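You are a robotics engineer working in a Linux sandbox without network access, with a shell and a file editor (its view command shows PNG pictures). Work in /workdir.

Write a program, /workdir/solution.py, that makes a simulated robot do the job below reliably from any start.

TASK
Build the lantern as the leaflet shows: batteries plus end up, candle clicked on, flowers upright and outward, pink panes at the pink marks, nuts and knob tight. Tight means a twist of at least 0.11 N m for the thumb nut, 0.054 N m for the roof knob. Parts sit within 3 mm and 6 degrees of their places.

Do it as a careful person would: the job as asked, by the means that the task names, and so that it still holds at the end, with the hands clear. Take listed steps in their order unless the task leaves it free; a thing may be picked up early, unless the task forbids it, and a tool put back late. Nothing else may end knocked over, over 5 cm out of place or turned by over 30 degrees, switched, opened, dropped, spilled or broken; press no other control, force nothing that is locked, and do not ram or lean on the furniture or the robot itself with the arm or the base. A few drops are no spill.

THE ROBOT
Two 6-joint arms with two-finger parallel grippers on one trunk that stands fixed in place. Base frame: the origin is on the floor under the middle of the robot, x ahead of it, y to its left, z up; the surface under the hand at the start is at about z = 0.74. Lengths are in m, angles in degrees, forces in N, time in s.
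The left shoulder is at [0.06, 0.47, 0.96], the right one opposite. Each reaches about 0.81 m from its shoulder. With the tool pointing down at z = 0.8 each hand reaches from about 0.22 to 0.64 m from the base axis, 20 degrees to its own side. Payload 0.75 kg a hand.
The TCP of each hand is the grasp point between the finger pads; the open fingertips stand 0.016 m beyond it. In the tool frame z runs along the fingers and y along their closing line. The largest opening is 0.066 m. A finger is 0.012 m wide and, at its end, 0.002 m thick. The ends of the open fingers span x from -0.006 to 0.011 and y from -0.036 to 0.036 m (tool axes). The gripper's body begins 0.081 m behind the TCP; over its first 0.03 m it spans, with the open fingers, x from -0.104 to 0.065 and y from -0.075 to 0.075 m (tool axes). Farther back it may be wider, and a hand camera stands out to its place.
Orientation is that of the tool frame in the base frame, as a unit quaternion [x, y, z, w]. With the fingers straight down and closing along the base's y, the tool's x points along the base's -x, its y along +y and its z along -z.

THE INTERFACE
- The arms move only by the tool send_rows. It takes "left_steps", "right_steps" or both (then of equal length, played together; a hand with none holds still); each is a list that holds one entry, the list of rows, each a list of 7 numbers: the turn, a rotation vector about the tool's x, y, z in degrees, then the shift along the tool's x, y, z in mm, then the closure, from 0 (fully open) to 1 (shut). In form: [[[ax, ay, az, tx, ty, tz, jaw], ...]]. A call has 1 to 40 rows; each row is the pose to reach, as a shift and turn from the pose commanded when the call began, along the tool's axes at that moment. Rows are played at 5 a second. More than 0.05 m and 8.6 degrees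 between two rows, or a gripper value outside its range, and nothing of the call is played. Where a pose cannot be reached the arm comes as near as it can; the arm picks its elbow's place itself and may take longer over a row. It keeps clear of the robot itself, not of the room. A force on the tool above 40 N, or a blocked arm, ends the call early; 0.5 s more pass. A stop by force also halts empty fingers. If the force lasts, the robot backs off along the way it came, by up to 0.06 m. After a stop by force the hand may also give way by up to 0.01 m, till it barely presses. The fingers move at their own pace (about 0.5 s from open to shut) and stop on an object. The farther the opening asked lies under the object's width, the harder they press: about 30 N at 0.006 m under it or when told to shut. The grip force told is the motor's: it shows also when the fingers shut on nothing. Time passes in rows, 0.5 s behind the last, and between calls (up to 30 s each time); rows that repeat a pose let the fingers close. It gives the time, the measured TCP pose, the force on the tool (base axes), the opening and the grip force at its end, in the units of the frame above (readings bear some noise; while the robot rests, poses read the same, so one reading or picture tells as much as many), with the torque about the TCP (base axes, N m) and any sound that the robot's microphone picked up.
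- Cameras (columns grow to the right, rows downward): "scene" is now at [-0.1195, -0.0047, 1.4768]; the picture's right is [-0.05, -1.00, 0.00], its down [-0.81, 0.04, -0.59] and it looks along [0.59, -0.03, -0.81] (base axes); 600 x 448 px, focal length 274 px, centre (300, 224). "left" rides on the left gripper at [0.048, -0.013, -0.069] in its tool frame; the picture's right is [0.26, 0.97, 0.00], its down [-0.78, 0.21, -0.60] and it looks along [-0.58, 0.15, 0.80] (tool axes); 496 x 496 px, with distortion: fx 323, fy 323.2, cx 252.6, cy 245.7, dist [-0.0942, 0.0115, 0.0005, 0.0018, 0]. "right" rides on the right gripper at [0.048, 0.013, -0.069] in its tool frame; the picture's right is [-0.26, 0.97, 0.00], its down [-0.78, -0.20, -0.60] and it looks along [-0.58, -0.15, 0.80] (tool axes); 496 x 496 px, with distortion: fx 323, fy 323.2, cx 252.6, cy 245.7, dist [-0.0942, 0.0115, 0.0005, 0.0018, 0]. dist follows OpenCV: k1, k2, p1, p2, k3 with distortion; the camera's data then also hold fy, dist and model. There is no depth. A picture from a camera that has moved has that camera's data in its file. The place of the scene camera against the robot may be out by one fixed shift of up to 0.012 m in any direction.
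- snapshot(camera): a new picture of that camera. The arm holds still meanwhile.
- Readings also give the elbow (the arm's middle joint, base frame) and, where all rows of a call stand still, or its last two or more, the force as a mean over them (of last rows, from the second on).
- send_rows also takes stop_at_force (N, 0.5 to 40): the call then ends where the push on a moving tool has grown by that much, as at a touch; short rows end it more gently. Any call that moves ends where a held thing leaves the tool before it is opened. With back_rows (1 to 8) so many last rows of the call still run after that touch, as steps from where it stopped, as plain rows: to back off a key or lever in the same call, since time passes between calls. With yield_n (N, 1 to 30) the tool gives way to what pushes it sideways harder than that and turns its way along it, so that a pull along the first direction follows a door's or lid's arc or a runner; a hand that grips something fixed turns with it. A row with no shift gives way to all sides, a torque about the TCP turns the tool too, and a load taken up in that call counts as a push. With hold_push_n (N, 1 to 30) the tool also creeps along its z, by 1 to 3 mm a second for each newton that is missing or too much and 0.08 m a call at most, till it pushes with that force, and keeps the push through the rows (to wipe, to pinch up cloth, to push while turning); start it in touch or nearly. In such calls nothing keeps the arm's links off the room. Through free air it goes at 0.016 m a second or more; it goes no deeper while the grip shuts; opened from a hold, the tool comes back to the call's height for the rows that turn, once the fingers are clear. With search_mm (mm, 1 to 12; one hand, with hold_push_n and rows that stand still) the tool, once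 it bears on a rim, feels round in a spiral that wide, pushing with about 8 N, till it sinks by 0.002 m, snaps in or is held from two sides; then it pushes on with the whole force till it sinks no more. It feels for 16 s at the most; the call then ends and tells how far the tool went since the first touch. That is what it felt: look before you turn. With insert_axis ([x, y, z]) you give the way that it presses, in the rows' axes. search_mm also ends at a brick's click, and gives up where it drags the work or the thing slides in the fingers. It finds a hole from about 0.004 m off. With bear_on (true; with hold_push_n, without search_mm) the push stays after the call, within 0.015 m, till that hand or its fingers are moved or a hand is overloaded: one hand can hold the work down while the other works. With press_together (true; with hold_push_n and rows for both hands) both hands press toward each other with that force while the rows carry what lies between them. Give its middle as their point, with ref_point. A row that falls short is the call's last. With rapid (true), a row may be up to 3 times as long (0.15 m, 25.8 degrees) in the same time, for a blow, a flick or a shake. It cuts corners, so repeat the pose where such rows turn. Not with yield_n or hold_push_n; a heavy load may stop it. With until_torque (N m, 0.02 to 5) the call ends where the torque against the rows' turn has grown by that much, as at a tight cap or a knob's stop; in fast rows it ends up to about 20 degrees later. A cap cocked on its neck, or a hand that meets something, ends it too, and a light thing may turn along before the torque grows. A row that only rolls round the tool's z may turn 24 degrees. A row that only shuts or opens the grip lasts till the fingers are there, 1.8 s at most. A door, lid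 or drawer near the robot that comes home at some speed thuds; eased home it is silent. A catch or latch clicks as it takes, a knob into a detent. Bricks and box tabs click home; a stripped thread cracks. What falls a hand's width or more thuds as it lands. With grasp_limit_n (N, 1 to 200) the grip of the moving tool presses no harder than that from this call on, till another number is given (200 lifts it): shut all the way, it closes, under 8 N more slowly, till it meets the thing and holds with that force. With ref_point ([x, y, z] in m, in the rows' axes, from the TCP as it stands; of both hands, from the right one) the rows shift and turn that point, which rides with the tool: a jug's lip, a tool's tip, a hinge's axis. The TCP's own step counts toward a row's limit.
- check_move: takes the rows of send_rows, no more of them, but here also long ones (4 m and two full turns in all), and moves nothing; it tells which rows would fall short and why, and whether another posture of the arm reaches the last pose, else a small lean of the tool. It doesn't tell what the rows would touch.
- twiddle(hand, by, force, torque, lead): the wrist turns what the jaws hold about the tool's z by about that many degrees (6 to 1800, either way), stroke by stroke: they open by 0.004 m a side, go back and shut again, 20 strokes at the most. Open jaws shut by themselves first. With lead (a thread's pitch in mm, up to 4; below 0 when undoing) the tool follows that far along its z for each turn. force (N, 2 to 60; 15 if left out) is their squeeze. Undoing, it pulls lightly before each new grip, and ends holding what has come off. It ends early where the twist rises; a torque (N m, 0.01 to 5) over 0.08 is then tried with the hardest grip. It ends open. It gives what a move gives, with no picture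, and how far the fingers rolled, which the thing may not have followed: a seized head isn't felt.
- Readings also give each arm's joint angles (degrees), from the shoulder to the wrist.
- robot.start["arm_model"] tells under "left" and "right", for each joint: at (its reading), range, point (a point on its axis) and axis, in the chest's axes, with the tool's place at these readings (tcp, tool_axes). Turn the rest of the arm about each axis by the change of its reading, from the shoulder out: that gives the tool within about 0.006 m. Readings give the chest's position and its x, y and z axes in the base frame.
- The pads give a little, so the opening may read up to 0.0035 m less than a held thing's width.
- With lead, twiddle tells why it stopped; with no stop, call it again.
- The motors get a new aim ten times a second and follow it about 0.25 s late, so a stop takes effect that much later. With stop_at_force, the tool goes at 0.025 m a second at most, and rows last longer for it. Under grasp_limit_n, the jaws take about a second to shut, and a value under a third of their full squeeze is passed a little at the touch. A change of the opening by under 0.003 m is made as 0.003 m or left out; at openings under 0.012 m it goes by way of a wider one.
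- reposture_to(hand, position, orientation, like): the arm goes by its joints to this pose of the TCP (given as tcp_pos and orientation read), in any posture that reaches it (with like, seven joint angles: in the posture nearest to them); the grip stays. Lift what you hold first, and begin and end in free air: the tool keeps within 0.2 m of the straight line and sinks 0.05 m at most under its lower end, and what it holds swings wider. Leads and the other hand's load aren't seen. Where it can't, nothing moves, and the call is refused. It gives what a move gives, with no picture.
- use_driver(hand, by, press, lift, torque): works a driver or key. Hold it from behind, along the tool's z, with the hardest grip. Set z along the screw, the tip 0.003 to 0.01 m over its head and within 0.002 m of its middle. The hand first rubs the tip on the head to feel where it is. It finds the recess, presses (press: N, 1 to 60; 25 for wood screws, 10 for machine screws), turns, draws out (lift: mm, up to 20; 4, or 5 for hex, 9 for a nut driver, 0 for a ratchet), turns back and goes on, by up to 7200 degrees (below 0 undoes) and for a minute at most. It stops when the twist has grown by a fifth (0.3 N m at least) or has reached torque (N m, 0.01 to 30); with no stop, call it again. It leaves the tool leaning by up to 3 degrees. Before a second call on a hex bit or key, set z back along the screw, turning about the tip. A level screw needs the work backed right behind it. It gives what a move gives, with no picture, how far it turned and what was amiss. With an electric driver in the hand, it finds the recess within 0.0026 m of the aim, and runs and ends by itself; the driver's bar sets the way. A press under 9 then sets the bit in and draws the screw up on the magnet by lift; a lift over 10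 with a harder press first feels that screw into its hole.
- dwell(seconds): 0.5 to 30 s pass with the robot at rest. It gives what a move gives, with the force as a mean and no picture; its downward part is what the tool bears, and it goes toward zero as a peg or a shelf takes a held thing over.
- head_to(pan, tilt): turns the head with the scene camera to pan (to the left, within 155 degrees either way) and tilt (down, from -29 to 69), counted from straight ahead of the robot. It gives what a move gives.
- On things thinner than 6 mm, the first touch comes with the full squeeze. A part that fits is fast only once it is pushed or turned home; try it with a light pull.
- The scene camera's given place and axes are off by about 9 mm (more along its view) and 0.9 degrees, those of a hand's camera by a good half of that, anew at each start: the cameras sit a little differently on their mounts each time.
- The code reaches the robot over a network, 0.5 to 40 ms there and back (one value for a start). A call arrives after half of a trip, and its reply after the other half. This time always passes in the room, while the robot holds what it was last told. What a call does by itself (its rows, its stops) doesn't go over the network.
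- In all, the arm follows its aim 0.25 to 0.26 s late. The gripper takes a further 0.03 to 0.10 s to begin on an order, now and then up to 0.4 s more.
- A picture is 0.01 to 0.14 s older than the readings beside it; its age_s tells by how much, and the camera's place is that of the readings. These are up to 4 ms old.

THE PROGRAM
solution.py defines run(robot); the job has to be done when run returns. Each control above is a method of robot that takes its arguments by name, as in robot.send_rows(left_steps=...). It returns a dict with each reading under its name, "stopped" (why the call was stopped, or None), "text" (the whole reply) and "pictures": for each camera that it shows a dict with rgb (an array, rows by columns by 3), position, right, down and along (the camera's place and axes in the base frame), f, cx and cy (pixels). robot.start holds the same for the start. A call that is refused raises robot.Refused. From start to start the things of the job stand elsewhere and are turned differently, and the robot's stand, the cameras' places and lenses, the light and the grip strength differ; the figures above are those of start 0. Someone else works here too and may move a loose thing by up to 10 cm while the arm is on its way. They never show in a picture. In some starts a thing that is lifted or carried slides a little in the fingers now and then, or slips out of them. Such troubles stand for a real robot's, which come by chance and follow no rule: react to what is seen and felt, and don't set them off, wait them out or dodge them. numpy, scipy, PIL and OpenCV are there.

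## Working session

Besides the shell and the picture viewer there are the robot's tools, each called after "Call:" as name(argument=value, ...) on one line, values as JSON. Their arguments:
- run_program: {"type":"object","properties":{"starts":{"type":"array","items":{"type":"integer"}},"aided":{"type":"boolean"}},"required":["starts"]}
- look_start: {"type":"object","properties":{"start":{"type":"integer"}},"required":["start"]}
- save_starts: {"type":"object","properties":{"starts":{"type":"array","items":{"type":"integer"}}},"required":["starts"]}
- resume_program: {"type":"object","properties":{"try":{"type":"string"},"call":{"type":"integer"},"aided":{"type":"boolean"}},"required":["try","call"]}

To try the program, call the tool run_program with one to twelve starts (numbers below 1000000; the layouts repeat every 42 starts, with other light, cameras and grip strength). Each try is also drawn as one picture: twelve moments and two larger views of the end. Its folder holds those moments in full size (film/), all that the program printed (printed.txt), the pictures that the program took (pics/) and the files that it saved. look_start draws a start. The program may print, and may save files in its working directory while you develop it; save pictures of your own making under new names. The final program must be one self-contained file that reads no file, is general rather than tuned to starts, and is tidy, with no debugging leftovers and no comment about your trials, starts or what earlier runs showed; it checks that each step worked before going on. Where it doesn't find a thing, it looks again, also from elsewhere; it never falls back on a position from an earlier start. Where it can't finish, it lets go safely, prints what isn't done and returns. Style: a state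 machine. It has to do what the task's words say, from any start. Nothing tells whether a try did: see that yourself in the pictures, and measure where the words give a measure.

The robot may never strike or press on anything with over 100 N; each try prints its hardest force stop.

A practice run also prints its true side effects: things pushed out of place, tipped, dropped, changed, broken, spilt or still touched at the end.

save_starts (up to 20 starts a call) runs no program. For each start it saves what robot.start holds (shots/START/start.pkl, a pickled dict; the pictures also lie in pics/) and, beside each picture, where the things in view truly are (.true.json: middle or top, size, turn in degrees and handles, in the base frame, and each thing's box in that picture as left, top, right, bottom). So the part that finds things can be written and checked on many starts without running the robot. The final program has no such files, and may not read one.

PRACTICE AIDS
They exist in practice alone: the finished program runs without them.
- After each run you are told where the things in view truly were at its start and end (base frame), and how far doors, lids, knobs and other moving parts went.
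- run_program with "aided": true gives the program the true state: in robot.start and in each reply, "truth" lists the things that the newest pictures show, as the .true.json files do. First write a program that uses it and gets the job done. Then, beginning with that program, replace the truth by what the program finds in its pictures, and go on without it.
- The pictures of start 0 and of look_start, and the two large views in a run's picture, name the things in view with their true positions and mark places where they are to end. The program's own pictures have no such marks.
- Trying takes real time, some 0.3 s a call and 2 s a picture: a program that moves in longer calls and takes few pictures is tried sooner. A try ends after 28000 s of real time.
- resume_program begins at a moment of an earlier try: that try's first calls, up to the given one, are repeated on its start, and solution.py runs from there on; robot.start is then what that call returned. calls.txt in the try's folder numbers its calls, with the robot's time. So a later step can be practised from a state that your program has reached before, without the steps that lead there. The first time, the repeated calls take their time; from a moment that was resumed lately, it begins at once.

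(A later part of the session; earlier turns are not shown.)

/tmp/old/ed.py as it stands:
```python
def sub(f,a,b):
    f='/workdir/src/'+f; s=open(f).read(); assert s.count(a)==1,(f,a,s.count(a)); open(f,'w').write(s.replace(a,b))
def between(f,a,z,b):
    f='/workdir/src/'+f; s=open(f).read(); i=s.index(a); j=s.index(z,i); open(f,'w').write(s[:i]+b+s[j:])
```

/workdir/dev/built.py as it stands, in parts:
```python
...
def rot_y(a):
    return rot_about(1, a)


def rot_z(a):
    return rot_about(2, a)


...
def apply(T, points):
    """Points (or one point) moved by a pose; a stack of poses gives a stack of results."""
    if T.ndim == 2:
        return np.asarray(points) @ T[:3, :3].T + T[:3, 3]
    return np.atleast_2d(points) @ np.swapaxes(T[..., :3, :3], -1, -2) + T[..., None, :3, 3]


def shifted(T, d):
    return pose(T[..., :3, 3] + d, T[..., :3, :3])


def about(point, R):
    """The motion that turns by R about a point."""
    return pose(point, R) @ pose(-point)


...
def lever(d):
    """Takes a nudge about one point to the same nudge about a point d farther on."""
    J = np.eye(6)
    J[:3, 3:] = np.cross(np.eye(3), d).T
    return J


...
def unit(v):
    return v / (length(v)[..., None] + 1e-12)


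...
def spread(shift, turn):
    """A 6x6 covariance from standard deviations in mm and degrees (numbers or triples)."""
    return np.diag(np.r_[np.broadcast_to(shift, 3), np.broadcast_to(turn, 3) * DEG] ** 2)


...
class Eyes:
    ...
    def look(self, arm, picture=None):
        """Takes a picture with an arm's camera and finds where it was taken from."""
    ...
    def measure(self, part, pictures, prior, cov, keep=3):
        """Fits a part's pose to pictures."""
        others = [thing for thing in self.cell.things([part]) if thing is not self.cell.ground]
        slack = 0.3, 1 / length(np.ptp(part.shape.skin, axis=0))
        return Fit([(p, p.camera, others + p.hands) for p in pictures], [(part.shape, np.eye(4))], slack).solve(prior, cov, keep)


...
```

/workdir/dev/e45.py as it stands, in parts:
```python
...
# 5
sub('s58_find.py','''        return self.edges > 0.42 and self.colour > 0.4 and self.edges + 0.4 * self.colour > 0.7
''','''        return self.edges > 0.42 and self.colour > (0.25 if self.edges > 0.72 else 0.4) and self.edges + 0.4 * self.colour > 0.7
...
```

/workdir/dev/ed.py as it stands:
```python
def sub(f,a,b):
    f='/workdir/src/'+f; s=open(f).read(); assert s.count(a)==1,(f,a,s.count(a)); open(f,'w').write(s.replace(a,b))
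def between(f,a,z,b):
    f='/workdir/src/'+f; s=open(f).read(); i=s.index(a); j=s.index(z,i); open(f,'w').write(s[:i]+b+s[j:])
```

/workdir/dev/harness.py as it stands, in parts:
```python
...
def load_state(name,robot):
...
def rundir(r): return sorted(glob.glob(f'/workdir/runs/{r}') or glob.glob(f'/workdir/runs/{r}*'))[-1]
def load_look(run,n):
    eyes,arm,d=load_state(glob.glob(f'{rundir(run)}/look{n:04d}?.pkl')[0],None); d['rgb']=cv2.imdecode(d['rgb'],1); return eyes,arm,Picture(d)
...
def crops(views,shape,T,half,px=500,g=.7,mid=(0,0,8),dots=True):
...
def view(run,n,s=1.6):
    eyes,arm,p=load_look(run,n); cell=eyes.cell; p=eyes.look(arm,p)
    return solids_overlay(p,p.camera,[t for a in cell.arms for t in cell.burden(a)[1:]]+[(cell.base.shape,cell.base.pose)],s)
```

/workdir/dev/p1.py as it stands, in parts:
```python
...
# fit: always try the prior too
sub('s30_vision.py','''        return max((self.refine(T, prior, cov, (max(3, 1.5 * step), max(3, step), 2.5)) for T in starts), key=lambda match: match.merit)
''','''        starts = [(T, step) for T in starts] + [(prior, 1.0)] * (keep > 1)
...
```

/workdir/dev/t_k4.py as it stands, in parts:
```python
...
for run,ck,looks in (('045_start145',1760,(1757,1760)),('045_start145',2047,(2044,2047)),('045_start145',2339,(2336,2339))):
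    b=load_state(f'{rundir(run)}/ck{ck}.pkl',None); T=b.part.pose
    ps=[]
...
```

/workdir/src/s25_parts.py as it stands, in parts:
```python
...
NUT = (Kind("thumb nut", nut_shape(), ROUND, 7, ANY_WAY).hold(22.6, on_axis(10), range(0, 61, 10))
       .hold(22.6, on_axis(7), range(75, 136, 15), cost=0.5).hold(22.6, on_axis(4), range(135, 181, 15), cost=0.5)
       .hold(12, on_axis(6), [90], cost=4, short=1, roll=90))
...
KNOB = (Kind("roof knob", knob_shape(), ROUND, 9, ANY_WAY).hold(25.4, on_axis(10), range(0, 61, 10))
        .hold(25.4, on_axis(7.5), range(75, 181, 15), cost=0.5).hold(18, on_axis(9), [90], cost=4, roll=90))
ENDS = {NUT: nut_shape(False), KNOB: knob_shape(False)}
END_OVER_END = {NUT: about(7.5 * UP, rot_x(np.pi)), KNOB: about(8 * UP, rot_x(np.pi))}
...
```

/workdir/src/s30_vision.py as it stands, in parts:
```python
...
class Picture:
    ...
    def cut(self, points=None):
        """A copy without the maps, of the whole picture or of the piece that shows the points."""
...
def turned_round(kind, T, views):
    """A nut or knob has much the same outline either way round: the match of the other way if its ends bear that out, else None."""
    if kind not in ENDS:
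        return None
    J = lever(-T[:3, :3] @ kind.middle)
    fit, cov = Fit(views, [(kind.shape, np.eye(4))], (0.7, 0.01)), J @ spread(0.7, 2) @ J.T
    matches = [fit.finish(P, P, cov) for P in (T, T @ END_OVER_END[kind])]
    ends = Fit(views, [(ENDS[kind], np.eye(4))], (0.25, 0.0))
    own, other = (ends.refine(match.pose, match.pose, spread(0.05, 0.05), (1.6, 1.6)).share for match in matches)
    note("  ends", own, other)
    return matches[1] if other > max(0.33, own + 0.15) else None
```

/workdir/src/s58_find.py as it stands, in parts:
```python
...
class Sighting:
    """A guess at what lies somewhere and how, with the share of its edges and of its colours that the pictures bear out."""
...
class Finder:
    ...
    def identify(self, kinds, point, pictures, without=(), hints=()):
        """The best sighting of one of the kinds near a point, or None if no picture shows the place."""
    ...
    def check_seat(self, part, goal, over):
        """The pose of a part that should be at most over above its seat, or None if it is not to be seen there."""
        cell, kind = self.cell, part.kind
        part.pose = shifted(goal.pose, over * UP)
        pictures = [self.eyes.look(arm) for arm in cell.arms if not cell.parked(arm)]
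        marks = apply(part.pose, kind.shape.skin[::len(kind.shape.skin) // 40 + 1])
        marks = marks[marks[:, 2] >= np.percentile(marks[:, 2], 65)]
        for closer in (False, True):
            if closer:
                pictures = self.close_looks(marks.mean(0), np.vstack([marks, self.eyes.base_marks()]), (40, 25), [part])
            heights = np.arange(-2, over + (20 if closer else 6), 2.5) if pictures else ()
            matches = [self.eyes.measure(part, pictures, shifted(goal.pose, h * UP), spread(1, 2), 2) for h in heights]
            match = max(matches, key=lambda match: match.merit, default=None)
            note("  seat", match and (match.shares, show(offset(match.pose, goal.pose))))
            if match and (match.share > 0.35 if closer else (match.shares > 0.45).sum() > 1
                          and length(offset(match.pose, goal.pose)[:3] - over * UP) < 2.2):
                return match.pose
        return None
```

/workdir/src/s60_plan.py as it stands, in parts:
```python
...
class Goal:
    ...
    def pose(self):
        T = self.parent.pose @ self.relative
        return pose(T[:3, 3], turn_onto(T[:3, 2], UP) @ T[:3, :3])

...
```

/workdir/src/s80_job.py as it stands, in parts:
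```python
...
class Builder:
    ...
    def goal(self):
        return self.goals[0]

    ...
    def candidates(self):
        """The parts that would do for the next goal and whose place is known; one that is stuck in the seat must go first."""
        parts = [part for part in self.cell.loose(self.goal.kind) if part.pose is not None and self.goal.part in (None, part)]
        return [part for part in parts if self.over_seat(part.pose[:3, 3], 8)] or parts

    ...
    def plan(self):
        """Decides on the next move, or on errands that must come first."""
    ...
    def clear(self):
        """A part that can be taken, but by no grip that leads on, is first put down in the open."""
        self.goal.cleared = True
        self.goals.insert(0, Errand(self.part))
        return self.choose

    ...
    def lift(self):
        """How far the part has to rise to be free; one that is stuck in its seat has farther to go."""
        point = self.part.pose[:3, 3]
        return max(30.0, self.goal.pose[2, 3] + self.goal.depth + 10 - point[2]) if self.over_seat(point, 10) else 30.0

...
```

View /tmp/a.png

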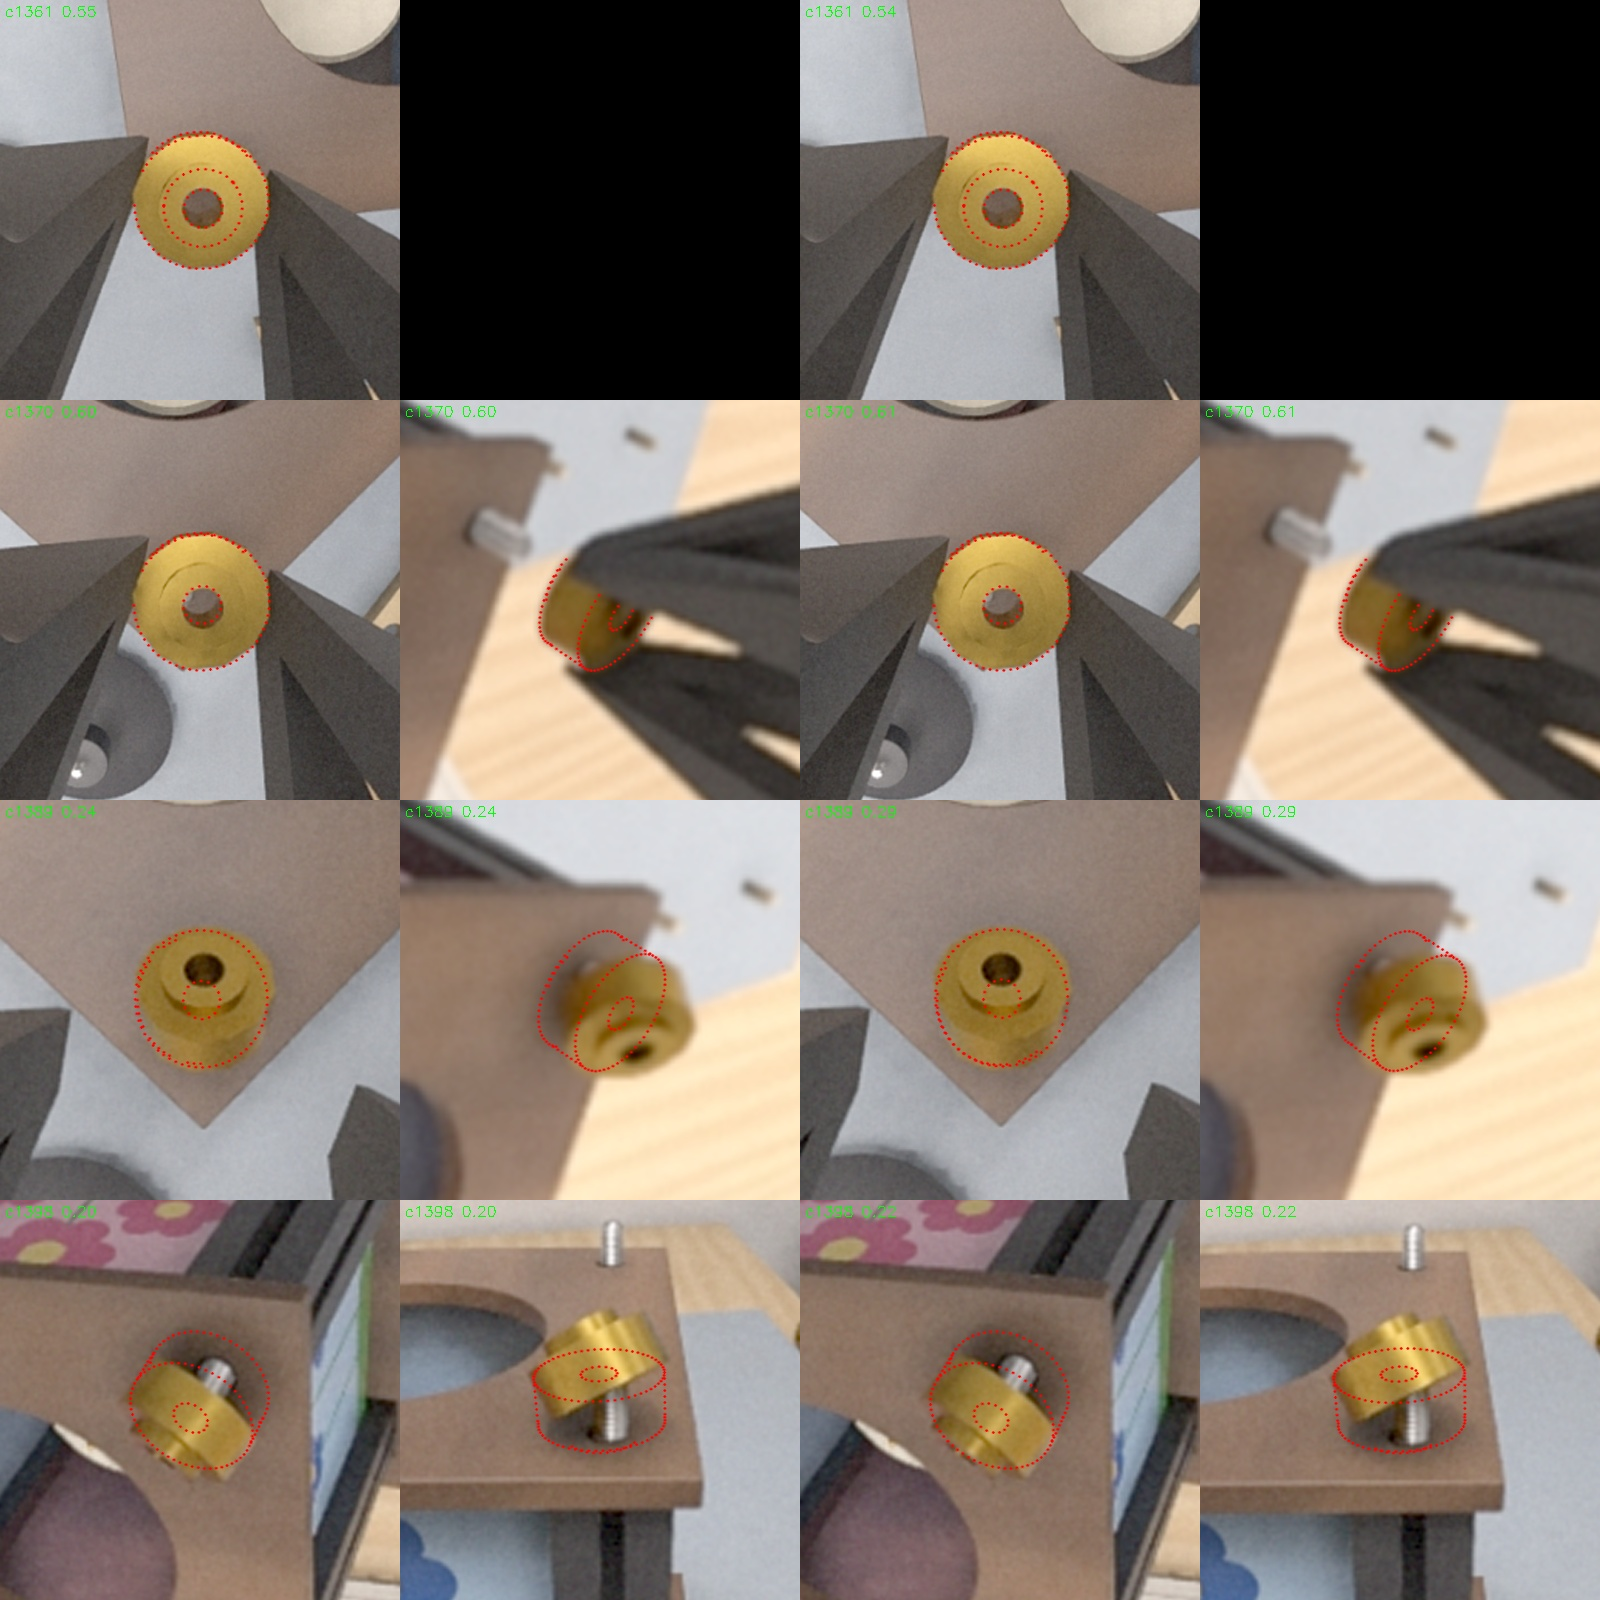

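```bash
cd /workdir/dev; cat t_k10.py; cat t_k9.py; sed -n 1,200p harness.py; sed -n 160,175p ../src/s25_parts.py
```

```text
from harness import *
data=pickle.load(open('/workdir/v/brass2.pkl','rb'))
rng=np.random.default_rng(0)
for tag,run,z,name,T,ps in data:
    if tag!='inspect' or not (T[2,2]<0.8 or (run,z) in(('046_start195',1308),('045_start145',1760),('045_start145',2047)) or rng.random()<0.06): continue
    b=load_state(f'{rundir(run)}/ck{z}.pkl',None)
    kind=b.part.kind; point=b.part.middle
    print(run,z,name,T[2,2].round(2))
    J=lever(T[:3,3]-point)
    s=b.finder.identify((NUT,KNOB),point,ps,[b.part],[Sighting(kind,T,J@spread(2,4)@J.T,0.04)])
    if s: print('       ->',s.kind.name,s.pose[:3,3],'agree',(s.pose[:3,2]@T[:3,2]).round(2),round(s.merit,2),s.likely)
from harness import *
data=pickle.load(open('/workdir/v/brass2.pkl','rb'))
def knob_ends(base):
    s=Shape(0.6)
    s.barrel(0,0,0,3,7)
    s.barrel(0,0,3,13,12.8,12.5,rims=(False,False),outline=False)
    for z0, z1, r0, r1 in ((13, 15.3, 11, 9.6), (15.3, 17.3, 9.6, 5.6), (17.3, 18, 5.6, 1.5)):
        s.barrel(0, 0, z0, z1, r0, r1, rims=(base and z0==13, False))
    s.circle(0,0,0,3)
    return s
def ev(kind,T,ps):
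    views=[(p,p.camera,p.hands) for p in ps]
    J=lever(-T[:3,:3]@kind.middle)
    m=Fit(views,[(kind.shape,np.eye(4))],(0.7,0.01)).finish(T,T,J@spread(0.7,2)@J.T)
    e=Fit(views,[(ENDS,np.eye(4))],(0.25,0.0)).refine(m.pose,m.pose,spread(0.05,0.05),(1.6,1.6))
    return m,e
FLIP=about(np.array([0,0,8]),rot_x(np.pi))
for base in (0,1):
  ENDS=knob_ends(base)
  rows=[]
  for tag,run,z,name,T,ps in data:
    if 'nut' in name: continue
    m,e=ev(KNOB,T,ps); m2,e2=ev(KNOB,T@FLIP,ps)
    rows.append((tag,run,z,m.share,m2.share,e.share,e2.share,e.count,e2.count,T[2,2],e.shares,e2.shares))
  for tag in('inspect','hand','seat'):
    r=sorted([x for x in rows if x[0]==tag],key=lambda x:x[5]-x[6])
    print(tag,len(r),np.percentile([x[5]-x[6] for x in r],[5,25,50,75]))
    for k,x in enumerate(r):
        if k<6 or x[9]<0.9: print('  ',x[1],x[2],np.round(x[3:10],2),x[10],x[11])
import sys; sys.path.insert(0,'/workdir/src')
from s80_job import *
import pickle,time
np.set_printoptions(precision=2,suppress=True,linewidth=200)
KINDS={'battery holder':HOLDER,'battery':BATTERY,'corner post':POST,'pink flower pane':PANES[0],'blue flower pane':PANES[1],'top frame':FRAME,'lantern roof':ROOF,'candle':CANDLE,'thumb nut':NUT,'roof knob':KNOB}
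def kit_of(truth):
    fr=[t for t in truth if t['name']=='top frame'][0]['centre']; return np.array([fr[0]*1e3+90,fr[1]*1e3-300,751.])
def true_pose(t,kit):
    R=rot_z(t['yaw']*DEG+np.pi/2)
    if t['tilt']>60: R=R@rot_y(np.pi/2)
    return pose(np.array(t['centre'])*1e3-kit-R[:,2]*t['size'][2]*500,R)
def P(t,kit): return Part(KINDS[t['name']],true_pose(t,kit))
from show import sheet,gam
def overlay(p,C,group,hide=(),s=2,col=(255,0,0),im=None,g=0.65,rad=12):
    if im is None: im=cv2.resize(gam(p.rgb,g),None,fx=s,fy=s,interpolation=cv2.INTER_CUBIC)
    for shape,T in group:
        Pts,D=Fit([(p,C,list(hide))],[(shape,np.eye(4))]).visible(T,3000)[0]
        for u in p.project(apply(inverse(C)@T,Pts)): cv2.circle(im,tuple(np.int32((u*s+(s-1)/2)*16)),rad,col,-1,16,4)
    return im
import json
def shot(n):
    st=pickle.load(open(f'/workdir/shots/{n}/start.pkl','rb')); T={}
    for c in('scene','left','right'):
        for t in json.load(open(f'/workdir/shots/{n}/pics/000_{c}.true.json'))['things']: T[t['name'],tuple(t['centre'])]=t
    return st,list(T.values())
class Rb: pass
class Proxy:
    """Counts and logs the calls."""
    def __init__(s,robot,n=0): s.r,s.n,s.start,s.Refused,s.truth,s.log=robot,n,robot.start,robot.Refused,{},[]
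    def __getattr__(s,name):
        f=getattr(s.r,name)
        def g(**k):
            r=f(**k); s.n+=1
            if r.get('truth'): s.truth=r['truth']
            if name=='check_move':
                if 'short' in r['text']: print('   ?? call',s.n,r['text'][:10],r['text'][r['text'].find('(row'):][:90])
            elif name!='snapshot':
                s.log.append((s.n,name,{a:b for a,b in r.items() if a not in('pictures','truth')},k))
                if r.get('stopped'): print('   !! call',s.n,'stopped:',r['stopped'])
                for l in r['text'].split('\n'):
                    if 'out of reach' in l or 'sound' in l.lower() or 'heard' in l.lower(): print('   !! call',s.n,l)
            return r
        return g
class Keep(pickle.Pickler):
    def persistent_id(s,o):
        if isinstance(o,Proxy): return 'robot'
        for n,k in KINDS.items():
            if o is k: return 'k'+n
            if o is k.shape: return 's'+n
        if o is BASE: return 'B'
        if o is STAND: return 'T'
        if o is STAND.shape: return 't'
        if o is BASE.shape: return 'b'
        if isinstance(o,dict) and 'pictures' in o and 'text' in o: return 'reply'
def save_state(name,obj):
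    with open(name,'wb') as f: Keep(f).dump(obj)
def load_state(name,robot):
    class U(pickle.Unpickler):
        def persistent_load(s,i): return robot if i=='robot' else STAND if i=='T' else STAND.shape if i=='t' else BASE if i=='B' else BASE.shape if i=='b' else {} if i=='reply' else KINDS[i[1:]] if i[0]=='k' else KINDS[i[1:]].shape
    o=U(open(name,'rb')).load()
    e=o.eyes if isinstance(o,Builder) else o[0] if isinstance(o,tuple) and isinstance(o[0],Eyes) else None
    if e and not hasattr(e,'misses'):
        e.misses=0; e.cell.home=np.zeros(3); e.cell.leaflet=e.cell.fixed[3:]
        if isinstance(o,Builder):
            o.planner.failed=[]
            for g in o.goals: g.tried=False
    if isinstance(o,Builder):
        for g in o.goals: g.cleared=getattr(g,'cleared',False)
    return o
COUNT=[0]
def dump_fit(pictures,T,part,tag,n):
    """Saves crops of the pictures with the fitted outline."""
    ims=[]
    for p in pictures:
        Q=apply(inverse(p.camera),apply(T,part.kind.middle)); uv=p.project(Q); r=min(260,max(35,length(part.shape.skin-part.kind.middle).max()*1.3)*p.focal[0]/max(Q[2],20)); px=400; s=px/(2*r)
        uv=np.clip(uv,min(r,248),max(496-r,248)) if p.size[0]>400 else uv
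        M=np.array([[s,0,px/2-s*uv[0]],[0,s,px/2-s*uv[1]]]); im=cv2.warpAffine(gam(p.rgb,.6),M,(px,px),flags=cv2.INTER_CUBIC)
        Pts,D=Fit([(p,p.camera,p.hands)],[(part.shape,np.eye(4))]).visible(T,500)[0]
        for u in p.project(apply(inverse(p.camera)@T,Pts)): cv2.circle(im,tuple(np.int32((M@[*u,1])*16)),12,(255,0,0),-1,16,4)
        cv2.putText(im,f'c{n} {tag}',(4,16),0,.5,(0,255,0),1); ims.append(im)
    if ims: cv2.imwrite(f'fit{n:04d}_{COUNT[0]:03d}.jpg',np.hstack(ims)[...,::-1]); COUNT[0]+=1
def instrument():
    """Saves the state before every look, and an overlay of every fit."""
    look,measure=Eyes.look,Eyes.measure
    def look2(self,arm,picture=None):
        picture=picture or self.cell.snapshot(arm.hand)
        d=dict(rgb=cv2.imencode('.png',picture.rgb)[1],f=picture.focal[0],fy=picture.focal[1],cx=picture.centre[0],cy=picture.centre[1],dist=picture.dist,position=picture.told[:3,3]/1000,right=picture.told[:3,0],down=picture.told[:3,1],along=picture.told[:3,2])
        save_state(f'look{self.cell.robot.n:04d}{arm.hand[0]}.pkl',(self,arm,d))
        return look(self,arm,picture)
    def measure2(self,part,pictures,*a,**k):
        m=measure(self,part,pictures,*a,**k); dump_fit(pictures,m.pose,part,f'{m.share:.2f}',self.cell.robot.n); return m
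    Eyes.look,Eyes.measure=look2,measure2
    identify=Finder.identify
    def identify2(self,kinds,point,pictures,without=(),hints=()):
        s=identify(self,kinds,point,pictures,without,hints)
        if s: dump_fit([v[0] for v in self.views(point,s.kind.radius,pictures,without)],s.pose,Part(s.kind,s.pose),f'id {s.edges:.2f} {s.colour:.2f}',self.cell.robot.n)
        return s
    Finder.identify=identify2
import glob
def rundir(r): return sorted(glob.glob(f'/workdir/runs/{r}') or glob.glob(f'/workdir/runs/{r}*'))[-1]
def load_look(run,n):
    eyes,arm,d=load_state(glob.glob(f'{rundir(run)}/look{n:04d}?.pkl')[0],None); d['rgb']=cv2.imdecode(d['rgb'],1); return eyes,arm,Picture(d)
def fitdims(make,x,views,T,cov,steps=(.7,.3,.15),slack=(0.3,0)):
    x=np.array(x,float); vs=[(p,p.camera,getattr(p,'hide',[])) for p in views]; T0=T
    def score(x,T):
        m=Fit(vs,[(make(*x),np.eye(4))],slack).refine(T,T0,cov,(2,1.6,1.6)); return m.share,m.pose,m.shares
    T=Fit(vs,[(make(*x),np.eye(4))],slack).solve(T,cov,8).pose
    best,T,sh=score(x,T)
    for st in steps:
        for rep in range(3):
            better=False
            for i in range(len(x)):
                for d in(st,-st,2*st,-2*st):
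                    y=x.copy(); y[i]+=d; s,T2,s2=score(y,T)
                    if s>best+1e-4: best,x,T,sh=s,y,T2,s2; better=True; break
            if not better: break
    print('dims',x.round(2),'share',sh,'pose',T[:3,3],T[:3,2]); return x,T
def crops(views,shape,T,half,px=500,g=.7,mid=(0,0,8),dots=True):
    ims=[]
    for p in views:
        Q=apply(inverse(p.camera),apply(T,mid)); uv=p.project(Q); r=half*p.focal[0]/Q[2]; s=px/2/r
        M=np.array([[s,0,px/2-s*uv[0]],[0,s,px/2-s*uv[1]]]); im=cv2.warpAffine(gam(p.rgb,g),M,(px,px),flags=cv2.INTER_CUBIC)
        Pts,D=Fit([(p,p.camera,getattr(p,'hide',[]))],[(shape,np.eye(4))]).visible(T,3000)[0]
        for u in p.project(apply(inverse(p.camera)@T,Pts)) if dots else (): cv2.circle(im,tuple(np.int32((M@[*u,1])*16)),14,(255,0,0),-1,16,4)
        ims.append(im)
    return ims
SURV=[0,1,2,3,7,11,16,22,27,33,38,41]
def survey(n,run='036'):
    d=pickle.load(open(f'/workdir/runs/{run}_start{n}/survey.pkl','rb')); rb=Rb(); rb.start=d['start']
    cell=Cell(rb); sc=Picture(d['scene']); find_kit(sc); cell.lay_out(d['kit'],find_leaflet(sc)); return d,cell,Eyes(cell)
def set_view(cell,o):
    for a,q,g in zip(cell.arms,o['q'],o['gap']): a.q,a.aim,a.gap=q,q,g
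    data=dict(o['data']); data['rgb']=cv2.imdecode(data['rgb'],1)
    return cell.arms[HANDS.index(o['hand'])],Picture(data)
def surv(n):
    d,cell,eyes,pics=load_state(f'/workdir/v/surv{n}.pkl',None); out=[]
    for o,C,hands,shares,mat in pics:
        arm,p=set_view(cell,o); p.camera,p.hands,p.shares,p.mat=C,hands,shares,mat; out.append(p.cut())
    for a in cell.arms: a.q=a.aim=cell.rest_posture(a)
    kit=kit_of(d['truth']); return d,cell,eyes,out,[P(t,kit) for t in d['truth'] if t['name'] in KINDS]

def dev_run(robot,resume=None,until=None):
    """Runs the builder with logging and a checkpoint at each choose."""
    robot=Proxy(robot,resume[1] if resume else 0); instrument(); t0=time.time()
    b=load_state(f'{rundir(resume[0])}/ck{resume[1]}.pkl',robot) if resume else Builder(robot)
    for name in ('choose','plan','screw','verify','search'):
        def wrapped(self,f=getattr(Builder,name),name=name):
            self.resume_at=name; save_state(f'ck{robot.n}.pkl',self)
            if name=='choose':
                note('  time',int(time.time()-t0),'cpu',int(time.process_time()))
                if until is not None and 19-len(self.goals)>=until: return self.finish
            return f(self)
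        wrapped.__name__=name; setattr(Builder,name,wrapped)
    try: b.run(getattr(b,b.resume_at) if resume else b.locate_kit)
    finally: pickle.dump(robot.log,open('log.pkl','wb'))
    import resource; print('calls',robot.n,'time',int(time.time()-t0),'cpu',int(time.process_time()),'MB',resource.getrusage(0).ru_maxrss//1024,'goals left',len(b.goals))

def solids_overlay(p,C,things,s=2,g=.6,col=(255,0,0)):
    im=cv2.resize(gam(p.rgb,g),None,fx=s,fy=s,interpolation=cv2.INTER_CUBIC)
    for shape,T in things:
        Q=apply(inverse(C)@T,shape.skin); Q=Q[p.inside(Q)]
        for u in p.project(Q): cv2.circle(im,tuple(np.int32((u*s+(s-1)/2)*16)),14,col,-1,16,4)
    return im
def view(run,n,s=1.6):
    eyes,arm,p=load_look(run,n); cell=eyes.cell; p=eyes.look(arm,p)
    return solids_overlay(p,p.camera,[t for a in cell.arms for t in cell.burden(a)[1:]]+[(cell.base.shape,cell.base.pose)],s)
    shape.line((-1.5, -43.5, 12), (-1.5, 43.5, 12))
    return shape


def frame_shape():
    shape = Shape(3.0, "brown")
    for k, outline in itertools.product(range(4), ([(36, -15), (36, 15), (66, 15), (66, -15)], [(36, 15), (15, 36), (15, 66), (66, 66), (66, 15)])):
        shape.solid(apply(pose(R=rot_z(k * np.pi / 2)), [(x, y, z) for x, y in outline for z in (0, 6)]), 8)
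    for z in (0, 6):
        shape.loop(square(0, 0, z, 132, 132))
        shape.circle(0, 0, z, 36)
        for x, y in RODS:
            shape.circle(x, y, z, 3.6)
    return shape
```

```bash
cd /workdir; grep -c FAIL /tmp/d5.txt; grep -v leaflet /tmp/d5.txt | wc -l; grep FAIL /tmp/d5.txt; cat src/s57_eyes.py
```

```text
5
46
33 battery rest 1  [133. -72.  -4.] tery:FAIL[133. -72.  -4.]found no way to bring the battery to its place 0s
25 battery holder rest 1 touch [  60. -249.   19.] lder:FAIL[  60. -249.   19.]found no way to bring the battery holder to its place 0s
16 battery holder rest 1 touch [ -59. -100.   19.] lder:FAIL[ -59. -100.   19.]found no way to bring the battery holder to its place 0s
27 roof rest 1  [-50. 116.  31.] roof:FAIL[-50. 116.  31.]found no way to bring the roof to its place 0s
15 corner post rest 1  [93. 98. 11.] post:FAIL[93. 98. 11.]found no way to bring the corner post to its place 0s
from s55_cell import *


# ---------------------------------------------------------------- looking with the hands' cameras

def base_doubt(shift, turn):
    """The covariance of the unknowns that comes from the base alone, for a move in mm and degrees."""
    return np.diag(np.r_[np.zeros(36), shift, shift, turn * DEG] ** 2)


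class Eyes:
    """Takes pictures, and by them keeps both arms' calibration and the base's place up to date (a Kalman filter)."""

    def __init__(self, cell):
        self.cell = cell
        self.cov = np.diag(np.r_[Calibration.DOUBT, Calibration.DOUBT, 0, 0, 0] ** 2) + base_doubt(3, 1.5)
        self.looks, self.misses = dict.fromkeys(HANDS, 0), 0
        self.mats = dict.fromkeys(HANDS, np.array([125.0, 135, 145]))

    def columns(self, arm):
        return slice(0, 18) if arm.hand == "left" else slice(18, 36)

    @property
    def base_lost(self):
        """Whether the last pictures that should have shown the base did not."""
        return self.misses > 1

    def disturb(self, shift=2.0):
        """The base lies loose on the mat, and may have been moved."""
        self.cov += base_doubt(shift, 0.5 * shift)

    def update(self, H, S, found, info):
        """Takes in a fit whose prior S came from the unknowns by H; without info only the estimate moves."""
        gain = self.cov @ H.T @ np.linalg.inv(S)
        x = gain @ found
        if info is not None:
            self.cov = self.cov - gain @ (S - np.linalg.inv(np.linalg.inv(S) + info)) @ gain.T
            self.cov = (self.cov + self.cov.T) / 2
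        for arm in self.cell.arms:
            arm.cal.adjust(x[self.columns(arm)])
        self.move_base(x[36:])

    def move_base(self, x):
        """Shifts the base and all that is built on it by x[:2], and turns it by x[2]."""
        move = nudged(self.cell.base.pose, np.r_[x[:2], 0, 0, 0, x[2]]) @ inverse(self.cell.base.pose)
        for part in self.cell.parts:
            if part.built:
                part.pose = move @ part.pose

    def see_fingers(self, arm, picture):
        """The fingers' edges tell where the camera sits on the tool."""
        H = np.zeros((6, 39))
        H[:, self.columns(arm)][:, 12:] = -lever(-arm.cal.mount[:3, 3])
        S = H @ self.cov @ H.T + spread(0.3, 0.02)
        match = Fit([(picture, arm.cal.mount, [])], [(finger_edges(arm.gap), np.eye(4))]).solve(np.eye(4), S)
        if match.share > 0.55:
            self.update(H, S, offset(match.pose, np.eye(4)), match.info)

    def match_landmark(self, arm, picture, landmark, cov):
        """Fits "base", "racks" or the whole "kit" in the camera's frame; returns the match, and H and S for an update."""
        cell, C = self.cell, arm.cal.camera(arm.q)
        group = {"racks": [cell.racks], "base": [(p.shape, p.pose) for p in cell.parts if p.built and p.kind in (BASE, FRAME)],
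                 "kit": [cell.racks] + [(p.shape, p.pose) for p in cell.parts if p.pose is not None and not cell.holder(p)]}[landmark]
        back = inverse(C)
        H = np.zeros((6, 39))
        H[:, self.columns(arm)] = -arm.cal.slopes(arm.q)
        if landmark == "base":
            H[:, 36:] = lever(C[:3, 3] - cell.base.pose[:3, 3])[:, [0, 1, 5]]
        H = turned(back[:3, :3]) @ H
        S = H @ cov @ H.T + spread(0.35, 0.09) * (25 if landmark == "kit" else 1)
        others = [t for t in cell.things() if t is not cell.ground and all(t[1] is not T for _, T in group)]
        others += [t for a in cell.arms for t in cell.burden(a)]
        fit = Fit([(picture, np.eye(4), [(s, back @ T) for s, T in others])], [(s, back @ T) for s, T in group])
        return fit.solve(np.eye(4), S, 12 if np.trace(S[:3, :3]) > 100 else 3), H, S

    def see_landmark(self, arm, picture, landmark, doubt=0.0, least=0.42):
        """Fits a landmark, with a doubt added to that of the unknowns.

        Returns the share of edges found, or None if too few are in sight; from a share of least on, the fit is taken in.
        """
        cell, cov = self.cell, self.cov + doubt
        for rough in (True, False):
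            match, H, S = self.match_landmark(arm, picture, landmark, cov)
            if match.count < (60 if np.trace(S[:3, :3]) < 100 else 200):
                return None
            if match.share < least:
                return match.share
            found, camera = offset(match.pose, np.eye(4)), arm.cal.camera(arm.q) @ inverse(match.pose)
            rough, base = rough and length(found[3:]) > DEG, cell.base.pose
            self.cov = cov
            self.update(H, S, found, None if rough else match.info)
            if not rough:
                picture.camera = cell.base.pose @ inverse(base) @ camera if landmark == "base" else camera
                return match.share

    def find_base(self, arm, picture):
        """Looks for a base that is not where it was, ever farther off and at ever greater turns; returns the share of edges found, or 0."""
        base, camera = self.cell.base, arm.cal.camera(arm.q)
        before = base.pose
        tries = [(8, 0, 0, 0), (35, 0, 0, 0)] + [(20, 0, 0, turn) for turn in (-9, 9, -18, 18)]
        tries += [(25, *move) for move in itertools.product((0, -70, 70), (0, -70, 70), (0, -15, 15, -30, 30))] * self.base_lost
        for shift, x, y, turn in tries:
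            self.move_base(np.array([x, y, turn * DEG]))
            match = self.match_landmark(arm, picture, "base", self.cov + base_doubt(shift, 3))[0]
            if match.count > 200 and match.share > 0.36:
                self.move_base(offset(camera @ match.pose @ inverse(camera) @ base.pose, base.pose)[[0, 1, 5]])
                share = self.see_landmark(arm, picture, "base", base_doubt(3, 1.5), 0.55) or 0
                if share > 0.55:
                    return share
            self.move_base(offset(before, base.pose)[[0, 1, 5]])
        return 0.0

    def look(self, arm, picture=None):
        """Takes a picture with an arm's camera and finds where it was taken from."""
        cell = self.cell
        picture = picture or cell.snapshot(arm.hand)
        if not arm.held and self.looks[arm.hand] < 5:
            self.see_fingers(arm, picture)
        columns = np.arange(39)[self.columns(arm)]
        self.cov[columns[6:12], columns[6:12]] += (0.008 * DEG) ** 2
        picture.camera = arm.cal.camera(arm.q)
        picture.hands = [t for a in cell.arms for t in cell.burden(a, cell.parts)]
        shares = picture.shares
        if self.looks[arm.hand] < 3:
            shares["kit"] = self.see_landmark(arm, picture, "kit")
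        if self.looks[arm.hand] or (shares["kit"] or 0) > 0.42:
            shares.update((landmark, self.see_landmark(arm, picture, landmark)) for landmark in ("racks", "base"))
        if shares.get("base") is not None:
            if shares["base"] < 0.42:
                shares["base"] = max(shares["base"], self.find_base(arm, picture))
            self.misses = 0 if shares["base"] > 0.42 else self.misses + int(shares["base"] < 0.25)
        self.looks[arm.hand] += int((shares.get("base") or 0) > 0.5)
        picture.mat = self.see_mat(arm, picture)
        return picture

    def see_mat(self, arm, picture):
        """The colour of the bare mat, in this picture if it shows enough of it."""
        x, y = combinations(np.arange(MAT[0] + 15, MAT[1] - 10, 20), np.arange(MAT[2] + 15, MAT[3] - 10, 20))
        points = np.c_[x, y, 0 * x + 1]
        points = points[picture.shows(points, self.cell.things() + [t for arm in self.cell.arms for t in self.cell.burden(arm)], -0.5)]
        if len(points) > 40:
            self.mats[arm.hand] = np.median(picture.colours(points), axis=0)
        return self.mats[arm.hand]

    def viewpoints(self, arm, target, points, distances, elevation, avoid, seen_through, reserved):
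        """Free postures from which the camera, aimed at the target, sees most points, not along the lines to avoid."""
        cell = self.cell
        heading, dip, roll, distance = combinations(np.arange(0, 360, 20) * DEG, np.arange(10, 90, 12) * DEG,
                                                    np.arange(0, 360, 30) * DEG, distances)
        R = aimed(heading, np.pi / 2 - dip, roll)
        sight = R[..., 2]
        cameras = pose(target - distance[:, None] * sight, R @ rot_x(-14 * DEG))
        q = arm.cal.joints(cameras @ inverse(arm.cal.mount))
        cost = 2.5 * np.abs(dip - elevation * DEG) + 0.25 * np.abs(q - arm.aim).sum(1) + 0.002 * distance
        for line in avoid:
            cost += 3 * np.abs(sight @ unit(line)) ** 2
        order = np.flatnonzero(joint_room(q) > 3 * DEG)
        order = order[np.argsort(cost[order])]
        things, found = cell.things(seen_through) + cell.burden(arm.partner, seen_through), []
        for batch in np.array_split(order, len(order) // 40 + 1):
            if not len(batch) or len(found) > 100 or (len(found) > 5 and cost[batch[0]] > min(found)[0]):
                break
            for k in batch[cell.room(arm, q[batch], 22.0, reserved) >= 22]:
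                eye, Q = cameras[k, :3, 3], apply(inverse(cameras[k]), points)
                hidden = np.abs(Q[:, :2]).max(1) > 0.75 * Q[:, 2]
                for shape, T in things + [(arm.shape, arm.cal.tool(q[k])), (FOREARM_SHAPE, arm.cal.forearm(q[k]))]:
                    hidden |= shape.hides(apply(inverse(T), eye), apply(inverse(T), points - 2 * sight[k]))
                found.append((cost[k] + 8 * hidden.mean(), k))
        return [q[k] for _, k in sorted(found)]

    def watch(self, arm, target, points, elevation=30, avoid=(), seen_through=(), distances=(160, 210, 270), reserved=()):
        """Takes a picture of the points from a good place, if the hand is free and finds one."""
        if arm.held:
            return None
        self.cell.open_hand(arm, WIDEST)
        postures = self.viewpoints(arm, np.asarray(target, float), np.asarray(points, float), distances, elevation, avoid, seen_through, reserved)
        for q in postures[:2] + postures[2:20:4]:
            if self.cell.try_going(arm, q):
                return self.look(arm)
        return None

    def base_marks(self):
        return apply(self.cell.base.pose, np.vstack([square(0, 0, DECK + 1, 150, 150), ring(0, 0, DECK + 1, 70, 4)]))

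    def measure(self, part, pictures, prior, cov, keep=3):
        """Fits a part's pose to pictures."""
        others = [thing for thing in self.cell.things([part]) if thing is not self.cell.ground]
        slack = 0.3, 1 / length(np.ptp(part.shape.skin, axis=0))
        return Fit([(p, p.camera, others + p.hands) for p in pictures], [(part.shape, np.eye(4))], slack).solve(prior, cov, keep)
```

```bash
cd /workdir/dev; python - <<'E'
from ed import *
sub('s30_vision.py','''    """A nut or knob has much the same outline either way round: the match of the other way if its ends bear that out, else None."""
    if kind not in ENDS:
        return None
''','''    """A nut or knob has much the same outline either way round: the match of the other way if its ends bear that out, else None.

    A view along the axis does not count, since a boss does not stand out in it.
    """
    views = [view for view in views if abs(unit(view[1][:3, 3] - T[:3, 3]) @ T[:3, 2]) < 0.93]
    if kind not in ENDS or not views:
        return None
''')
sub('s58_find.py','''                return match.pose
        return None
''','''                return match.pose
        return self.perched(part, shifted(goal.pose, (over + 4) * UP), pictures) if kind in ENDS else None

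    def perched(self, part, T, pictures):
        """The pose of a nut or knob that sits askew on the tip of its thread, either way round, or None."""
        kind, J = part.kind, lever(-part.kind.middle)
        hints = [Sighting(kind, about(apply(T, kind.middle), rot_z(heading) @ rot_y(14 * DEG)) @ T @ way, J @ spread(2, (8, 8, 0.1)) @ J.T, 0)
                 for heading in np.arange(4) * np.pi / 2 for way in (np.eye(4), END_OVER_END[kind])]
        best = self.identify((kind,), apply(T, kind.middle), pictures, [part], hints)
        return best.pose if best and best.likely else None
''')
E
cat > t_k11.py <<'E'
from harness import *
import sys
run='047_start195'
def pics(ns):
    out=[]
    for n in ns:
        e,arm,p=load_look(run,n); out.append(e.look(arm,p))
    return out
for ck,ns in ((1387,(1395,1398)),(1398,(1402,1405))):
    b=load_state(f'{rundir(run)}/ck{ck}.pkl',None)
    ps=pics(ns); b.part.pose=shifted(b.goal.pose,6*UP)
    t=time.time()
    T=b.finder.perched(b.part,shifted(b.goal.pose,10*UP),[p.cut() for p in ps])
    print(time.time()-t, None if T is None else (T[:3,3]-b.goal.pose[:3,3],T[:3,2]))
    if T is not None:
        cv2.imwrite(f'/tmp/p{ck}.png',np.hstack(crops(ps,NUT.shape,T,22,400))[...,::-1])
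        b.part.pose=T
        print(b.lift(), b.candidates()==[b.part])
        print(b.plan().__name__)
E
python t_k11.py
cat > t_k12.py <<'E'
from harness import *
data=pickle.load(open('/workdir/v/brass2.pkl','rb'))
import s30_vision
out=[]
s30_vision.note=lambda *a: out.append(a)
for tag,run,z,name,T,ps in data:
    if tag=='seat': continue
    kind=NUT if 'nut' in name else KNOB
    views=[(p,p.camera,p.hands) for p in ps]
    out.clear()
    m=turned_round(kind,T,views); a=list(out)
    m2=turned_round(kind,T@END_OVER_END[kind],views)
    print(tag,name[-4:],'flip' if m else 'keep','| reversed:', 'flip' if m2 else 'keep', 'skipped' if not a else '', (run,z,np.round(a[0][1:],2)) if m else '')
E
python t_k12.py | sort | uniq -c
```

```text
  seen [-26.  50. 159.] [(' nut', 20, 82, 0, 160), (' nut', 19, 84, 0, 23), (' nut', 19, 73, 0, 165), (' nut', 19, 71, 0, 2)]
0.3187899589538574 None
  seen [-25.  49. 159.] [(' nut', 26, 91, 0, 21), (' nut', 24, 95, 0, 21), (' nut', 20, 95, 0, 159), (' nut', 23, 71, 0, 24)]
0.3026731014251709 None
      1 hand  nut flip | reversed: keep  ('046_start195', 1320, array([0.11, 0.54]))
      1 hand  nut flip | reversed: keep  ('046_start200', 1460, array([0.08, 0.62]))
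     60 hand  nut keep | reversed: flip  
     14 hand  nut keep | reversed: flip skipped 
      4 hand  nut keep | reversed: keep  
     63 hand  nut keep | reversed: keep skipped 
      1 hand knob flip | reversed: keep  ('045_start145', 2348, array([0.01, 0.45]))
      5 hand knob keep | reversed: flip  
     16 hand knob keep | reversed: keep  
     13 hand knob keep | reversed: keep skipped 
      1 inspect  nut flip | reversed: keep  ('046_start195', 1308, array([0.26, 0.48]))
      1 inspect  nut flip | reversed: keep  ('046_start200', 1451, array([0.03, 0.42]))
    145 inspect  nut keep | reversed: flip  
      2 inspect  nut keep | reversed: keep  
      1 inspect knob flip | reversed: keep  ('045_start145', 1760, array([0.  , 0.51]))
      1 inspect knob flip | reversed: keep  ('045_start145', 2047, array([0. , 0.6]))
      1 inspect knob flip | reversed: keep  ('045_start145', 2339, array([0.  , 0.55]))
      2 inspect knob keep | reversed: flip  
     29 inspect knob keep | reversed: keep  
```

```bash
cd /workdir/dev; cat > t_k13.py <<'E'
from harness import *
run='047_start195'
def pics(ns):
    out=[]
    for n in ns:
        e,arm,p=load_look(run,n); out.append(e.look(arm,p))
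    return out
ims=[]
for ck,ns in ((1387,(1395,1398)),(1398,(1402,1405))):
    b=load_state(f'{rundir(run)}/ck{ck}.pkl',None)
    ps=pics(ns); J=lever(-NUT.middle); res=[]
    for h in (6,10,13):
      T=shifted(b.goal.pose,h*UP)
      for way in (np.eye(4),END_OVER_END[NUT]):
        for heading in np.arange(4)*np.pi/2:
            P=about(apply(T,NUT.middle),rot_z(heading)@rot_y(18*DEG))@T@way
            J=lever(-P[:3,:3]@NUT.middle)
            m=b.eyes.measure(b.part,ps,P,J@spread(2.5,(8,8,0.1))@J.T,4)
            res.append((m.share,h,heading,m))
    res.sort(key=lambda r:-r[0])
    for r in res[:6]: print(np.round(r[:3],2),apply(r[3].pose,NUT.middle)-b.goal.pose[:3,3],r[3].pose[:3,2],r[3].shares)
    ims.append(np.hstack(crops(ps,NUT.shape,res[0][3].pose,22,400)))
cv2.imwrite('/tmp/a.png',np.vstack(ims)[...,::-1])
E
python t_k13.py
```

```text
[ 0.53 10.    0.  ] [ 2.27 -1.65 13.11] [-0.39  0.44 -0.81] [0.44 0.63]
[0.31 6.   4.71] [ 2.45 -1.52 13.17] [ 0.31 -0.38  0.87] [0.33 0.29]
[ 0.31 10.    4.71] [ 2.74 -1.96 14.16] [-0.3   0.39 -0.87] [0.32 0.3 ]
[ 0.29 10.    4.71] [-1.39  1.4  18.3 ] [ 0.32 -0.41  0.85] [0.34 0.23]
[ 0.26 13.    4.71] [-0.42  0.84 17.85] [ 0.31 -0.37  0.88] [0.32 0.2 ]
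[0.24 6.   0.  ] [ 3.06 -1.88  8.95] [0.37 0.17 0.91] [0.24 0.25]
[0.39 6.   4.71] [ 1.6  -2.22 13.37] [-0.25  0.43 -0.87] [0.25 0.54]
[ 0.36 13.    4.71] [ 2.13 -1.73 14.4 ] [-0.26  0.4  -0.88] [0.21 0.51]
[ 0.34 10.    0.  ] [ 1.13 -1.39 14.79] [-0.28  0.37 -0.89] [0.21 0.47]
[ 0.34 10.    4.71] [ 0.95  4.05 16.94] [-0.26  0.4  -0.88] [0.26 0.42]
[ 0.32 13.    0.  ] [ 2.4  -1.83 14.9 ] [-0.28  0.33 -0.9 ] [0.21 0.42]
[ 0.28 10.    4.71] [ 2.9  -1.82 13.39] [ 0.21 -0.39  0.9 ] [0.24 0.32]
```

View /tmp/a.png

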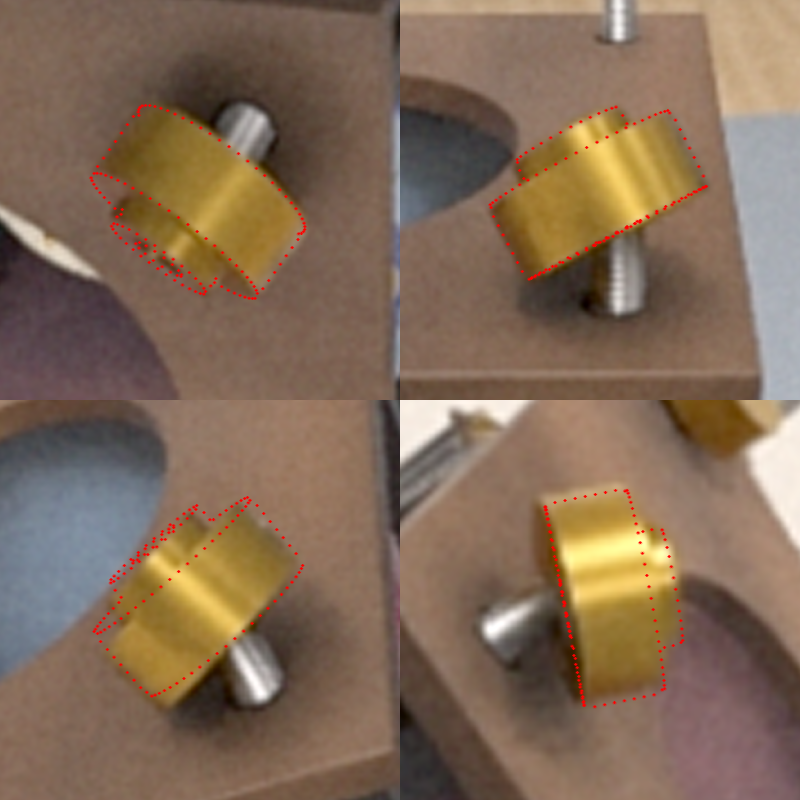

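```bash
cd /workdir/dev; python - <<'E'
from ed import *
between('s58_find.py','        return self.perched(part','        return best.pose if best and best.likely else None','''        return self.perched(part, shifted(goal.pose, (over + 1) * UP), pictures) if kind in ENDS else None

    def perched(self, part, T, pictures):
        """The pose of a nut or knob that hangs askew, either way round, on the tip of its thread near T; or None."""
        kind, middle = part.kind, apply(T, part.kind.middle)
        poses = [shifted(about(middle, rot_z(heading) @ rot_y(lean)) @ T @ way, rot_z(heading) @ (4.5 * lean, 0, 0))
                 for heading in np.arange(0, 360, 30) * DEG for lean in (16 * DEG, 33 * DEG) for way in (np.eye(4), END_OVER_END[kind])]
        levers = [lever(P[:3, 3] - middle) for P in poses]
        best = self.identify((kind,), middle, pictures, [part], [Sighting(kind, P, J @ spread(1.5, 7) @ J.T, 0) for P, J in zip(poses, levers)])
''')
E
tail -16 ../src/s58_find.py; sed -i 's/10\*UP/7*UP/' t_k11.py; python t_k11.py
```

```text
            matches = [self.eyes.measure(part, pictures, shifted(goal.pose, h * UP), spread(1, 2), 2) for h in heights]
            match = max(matches, key=lambda match: match.merit, default=None)
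            note("  seat", match and (match.shares, show(offset(match.pose, goal.pose))))
            if match and (match.share > 0.35 if closer else (match.shares > 0.45).sum() > 1
                          and length(offset(match.pose, goal.pose)[:3] - over * UP) < 2.2):
                return match.pose
        return self.perched(part, shifted(goal.pose, (over + 1) * UP), pictures) if kind in ENDS else None

    def perched(self, part, T, pictures):
        """The pose of a nut or knob that hangs askew, either way round, on the tip of its thread near T; or None."""
        kind, middle = part.kind, apply(T, part.kind.middle)
        poses = [shifted(about(middle, rot_z(heading) @ rot_y(lean)) @ T @ way, rot_z(heading) @ (4.5 * lean, 0, 0))
                 for heading in np.arange(0, 360, 30) * DEG for lean in (16 * DEG, 33 * DEG) for way in (np.eye(4), END_OVER_END[kind])]
        levers = [lever(P[:3, 3] - middle) for P in poses]
        best = self.identify((kind,), middle, pictures, [part], [Sighting(kind, P, J @ spread(1.5, 7) @ J.T, 0) for P, J in zip(poses, levers)])
        return best.pose if best and best.likely else None
  seen [-26.  50. 156.] [(' nut', 52, 99, 2, 143), (' nut', 53, 99, 2, 143), (' nut', 52, 97, 2, 143), (' nut', 52, 100, 2, 143)]
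  ends 0.38 0.19
1.015808343887329 (array([ 4.92, -4.72, 19.02]), array([-0.39,  0.44, -0.81]))
30.0 True
  chain (np.float64(3.0764094560252744), 'place', 'left', 7)
pick
  seen [-25.  49. 156.] [(' nut', 48, 100, 2, 143), (' nut', 46, 97, 2, 143), (' nut', 37, 95, 1, 151), (' nut', 37, 96, 1, 150)]
  ends 0.33 0.14
0.9813542366027832 (array([ 4.47, -4.36, 18.92]), array([-0.37,  0.45, -0.81]))
30.0 True
  chain (np.float64(3.122391164874325), 'place', 'left', 7)
pick
```

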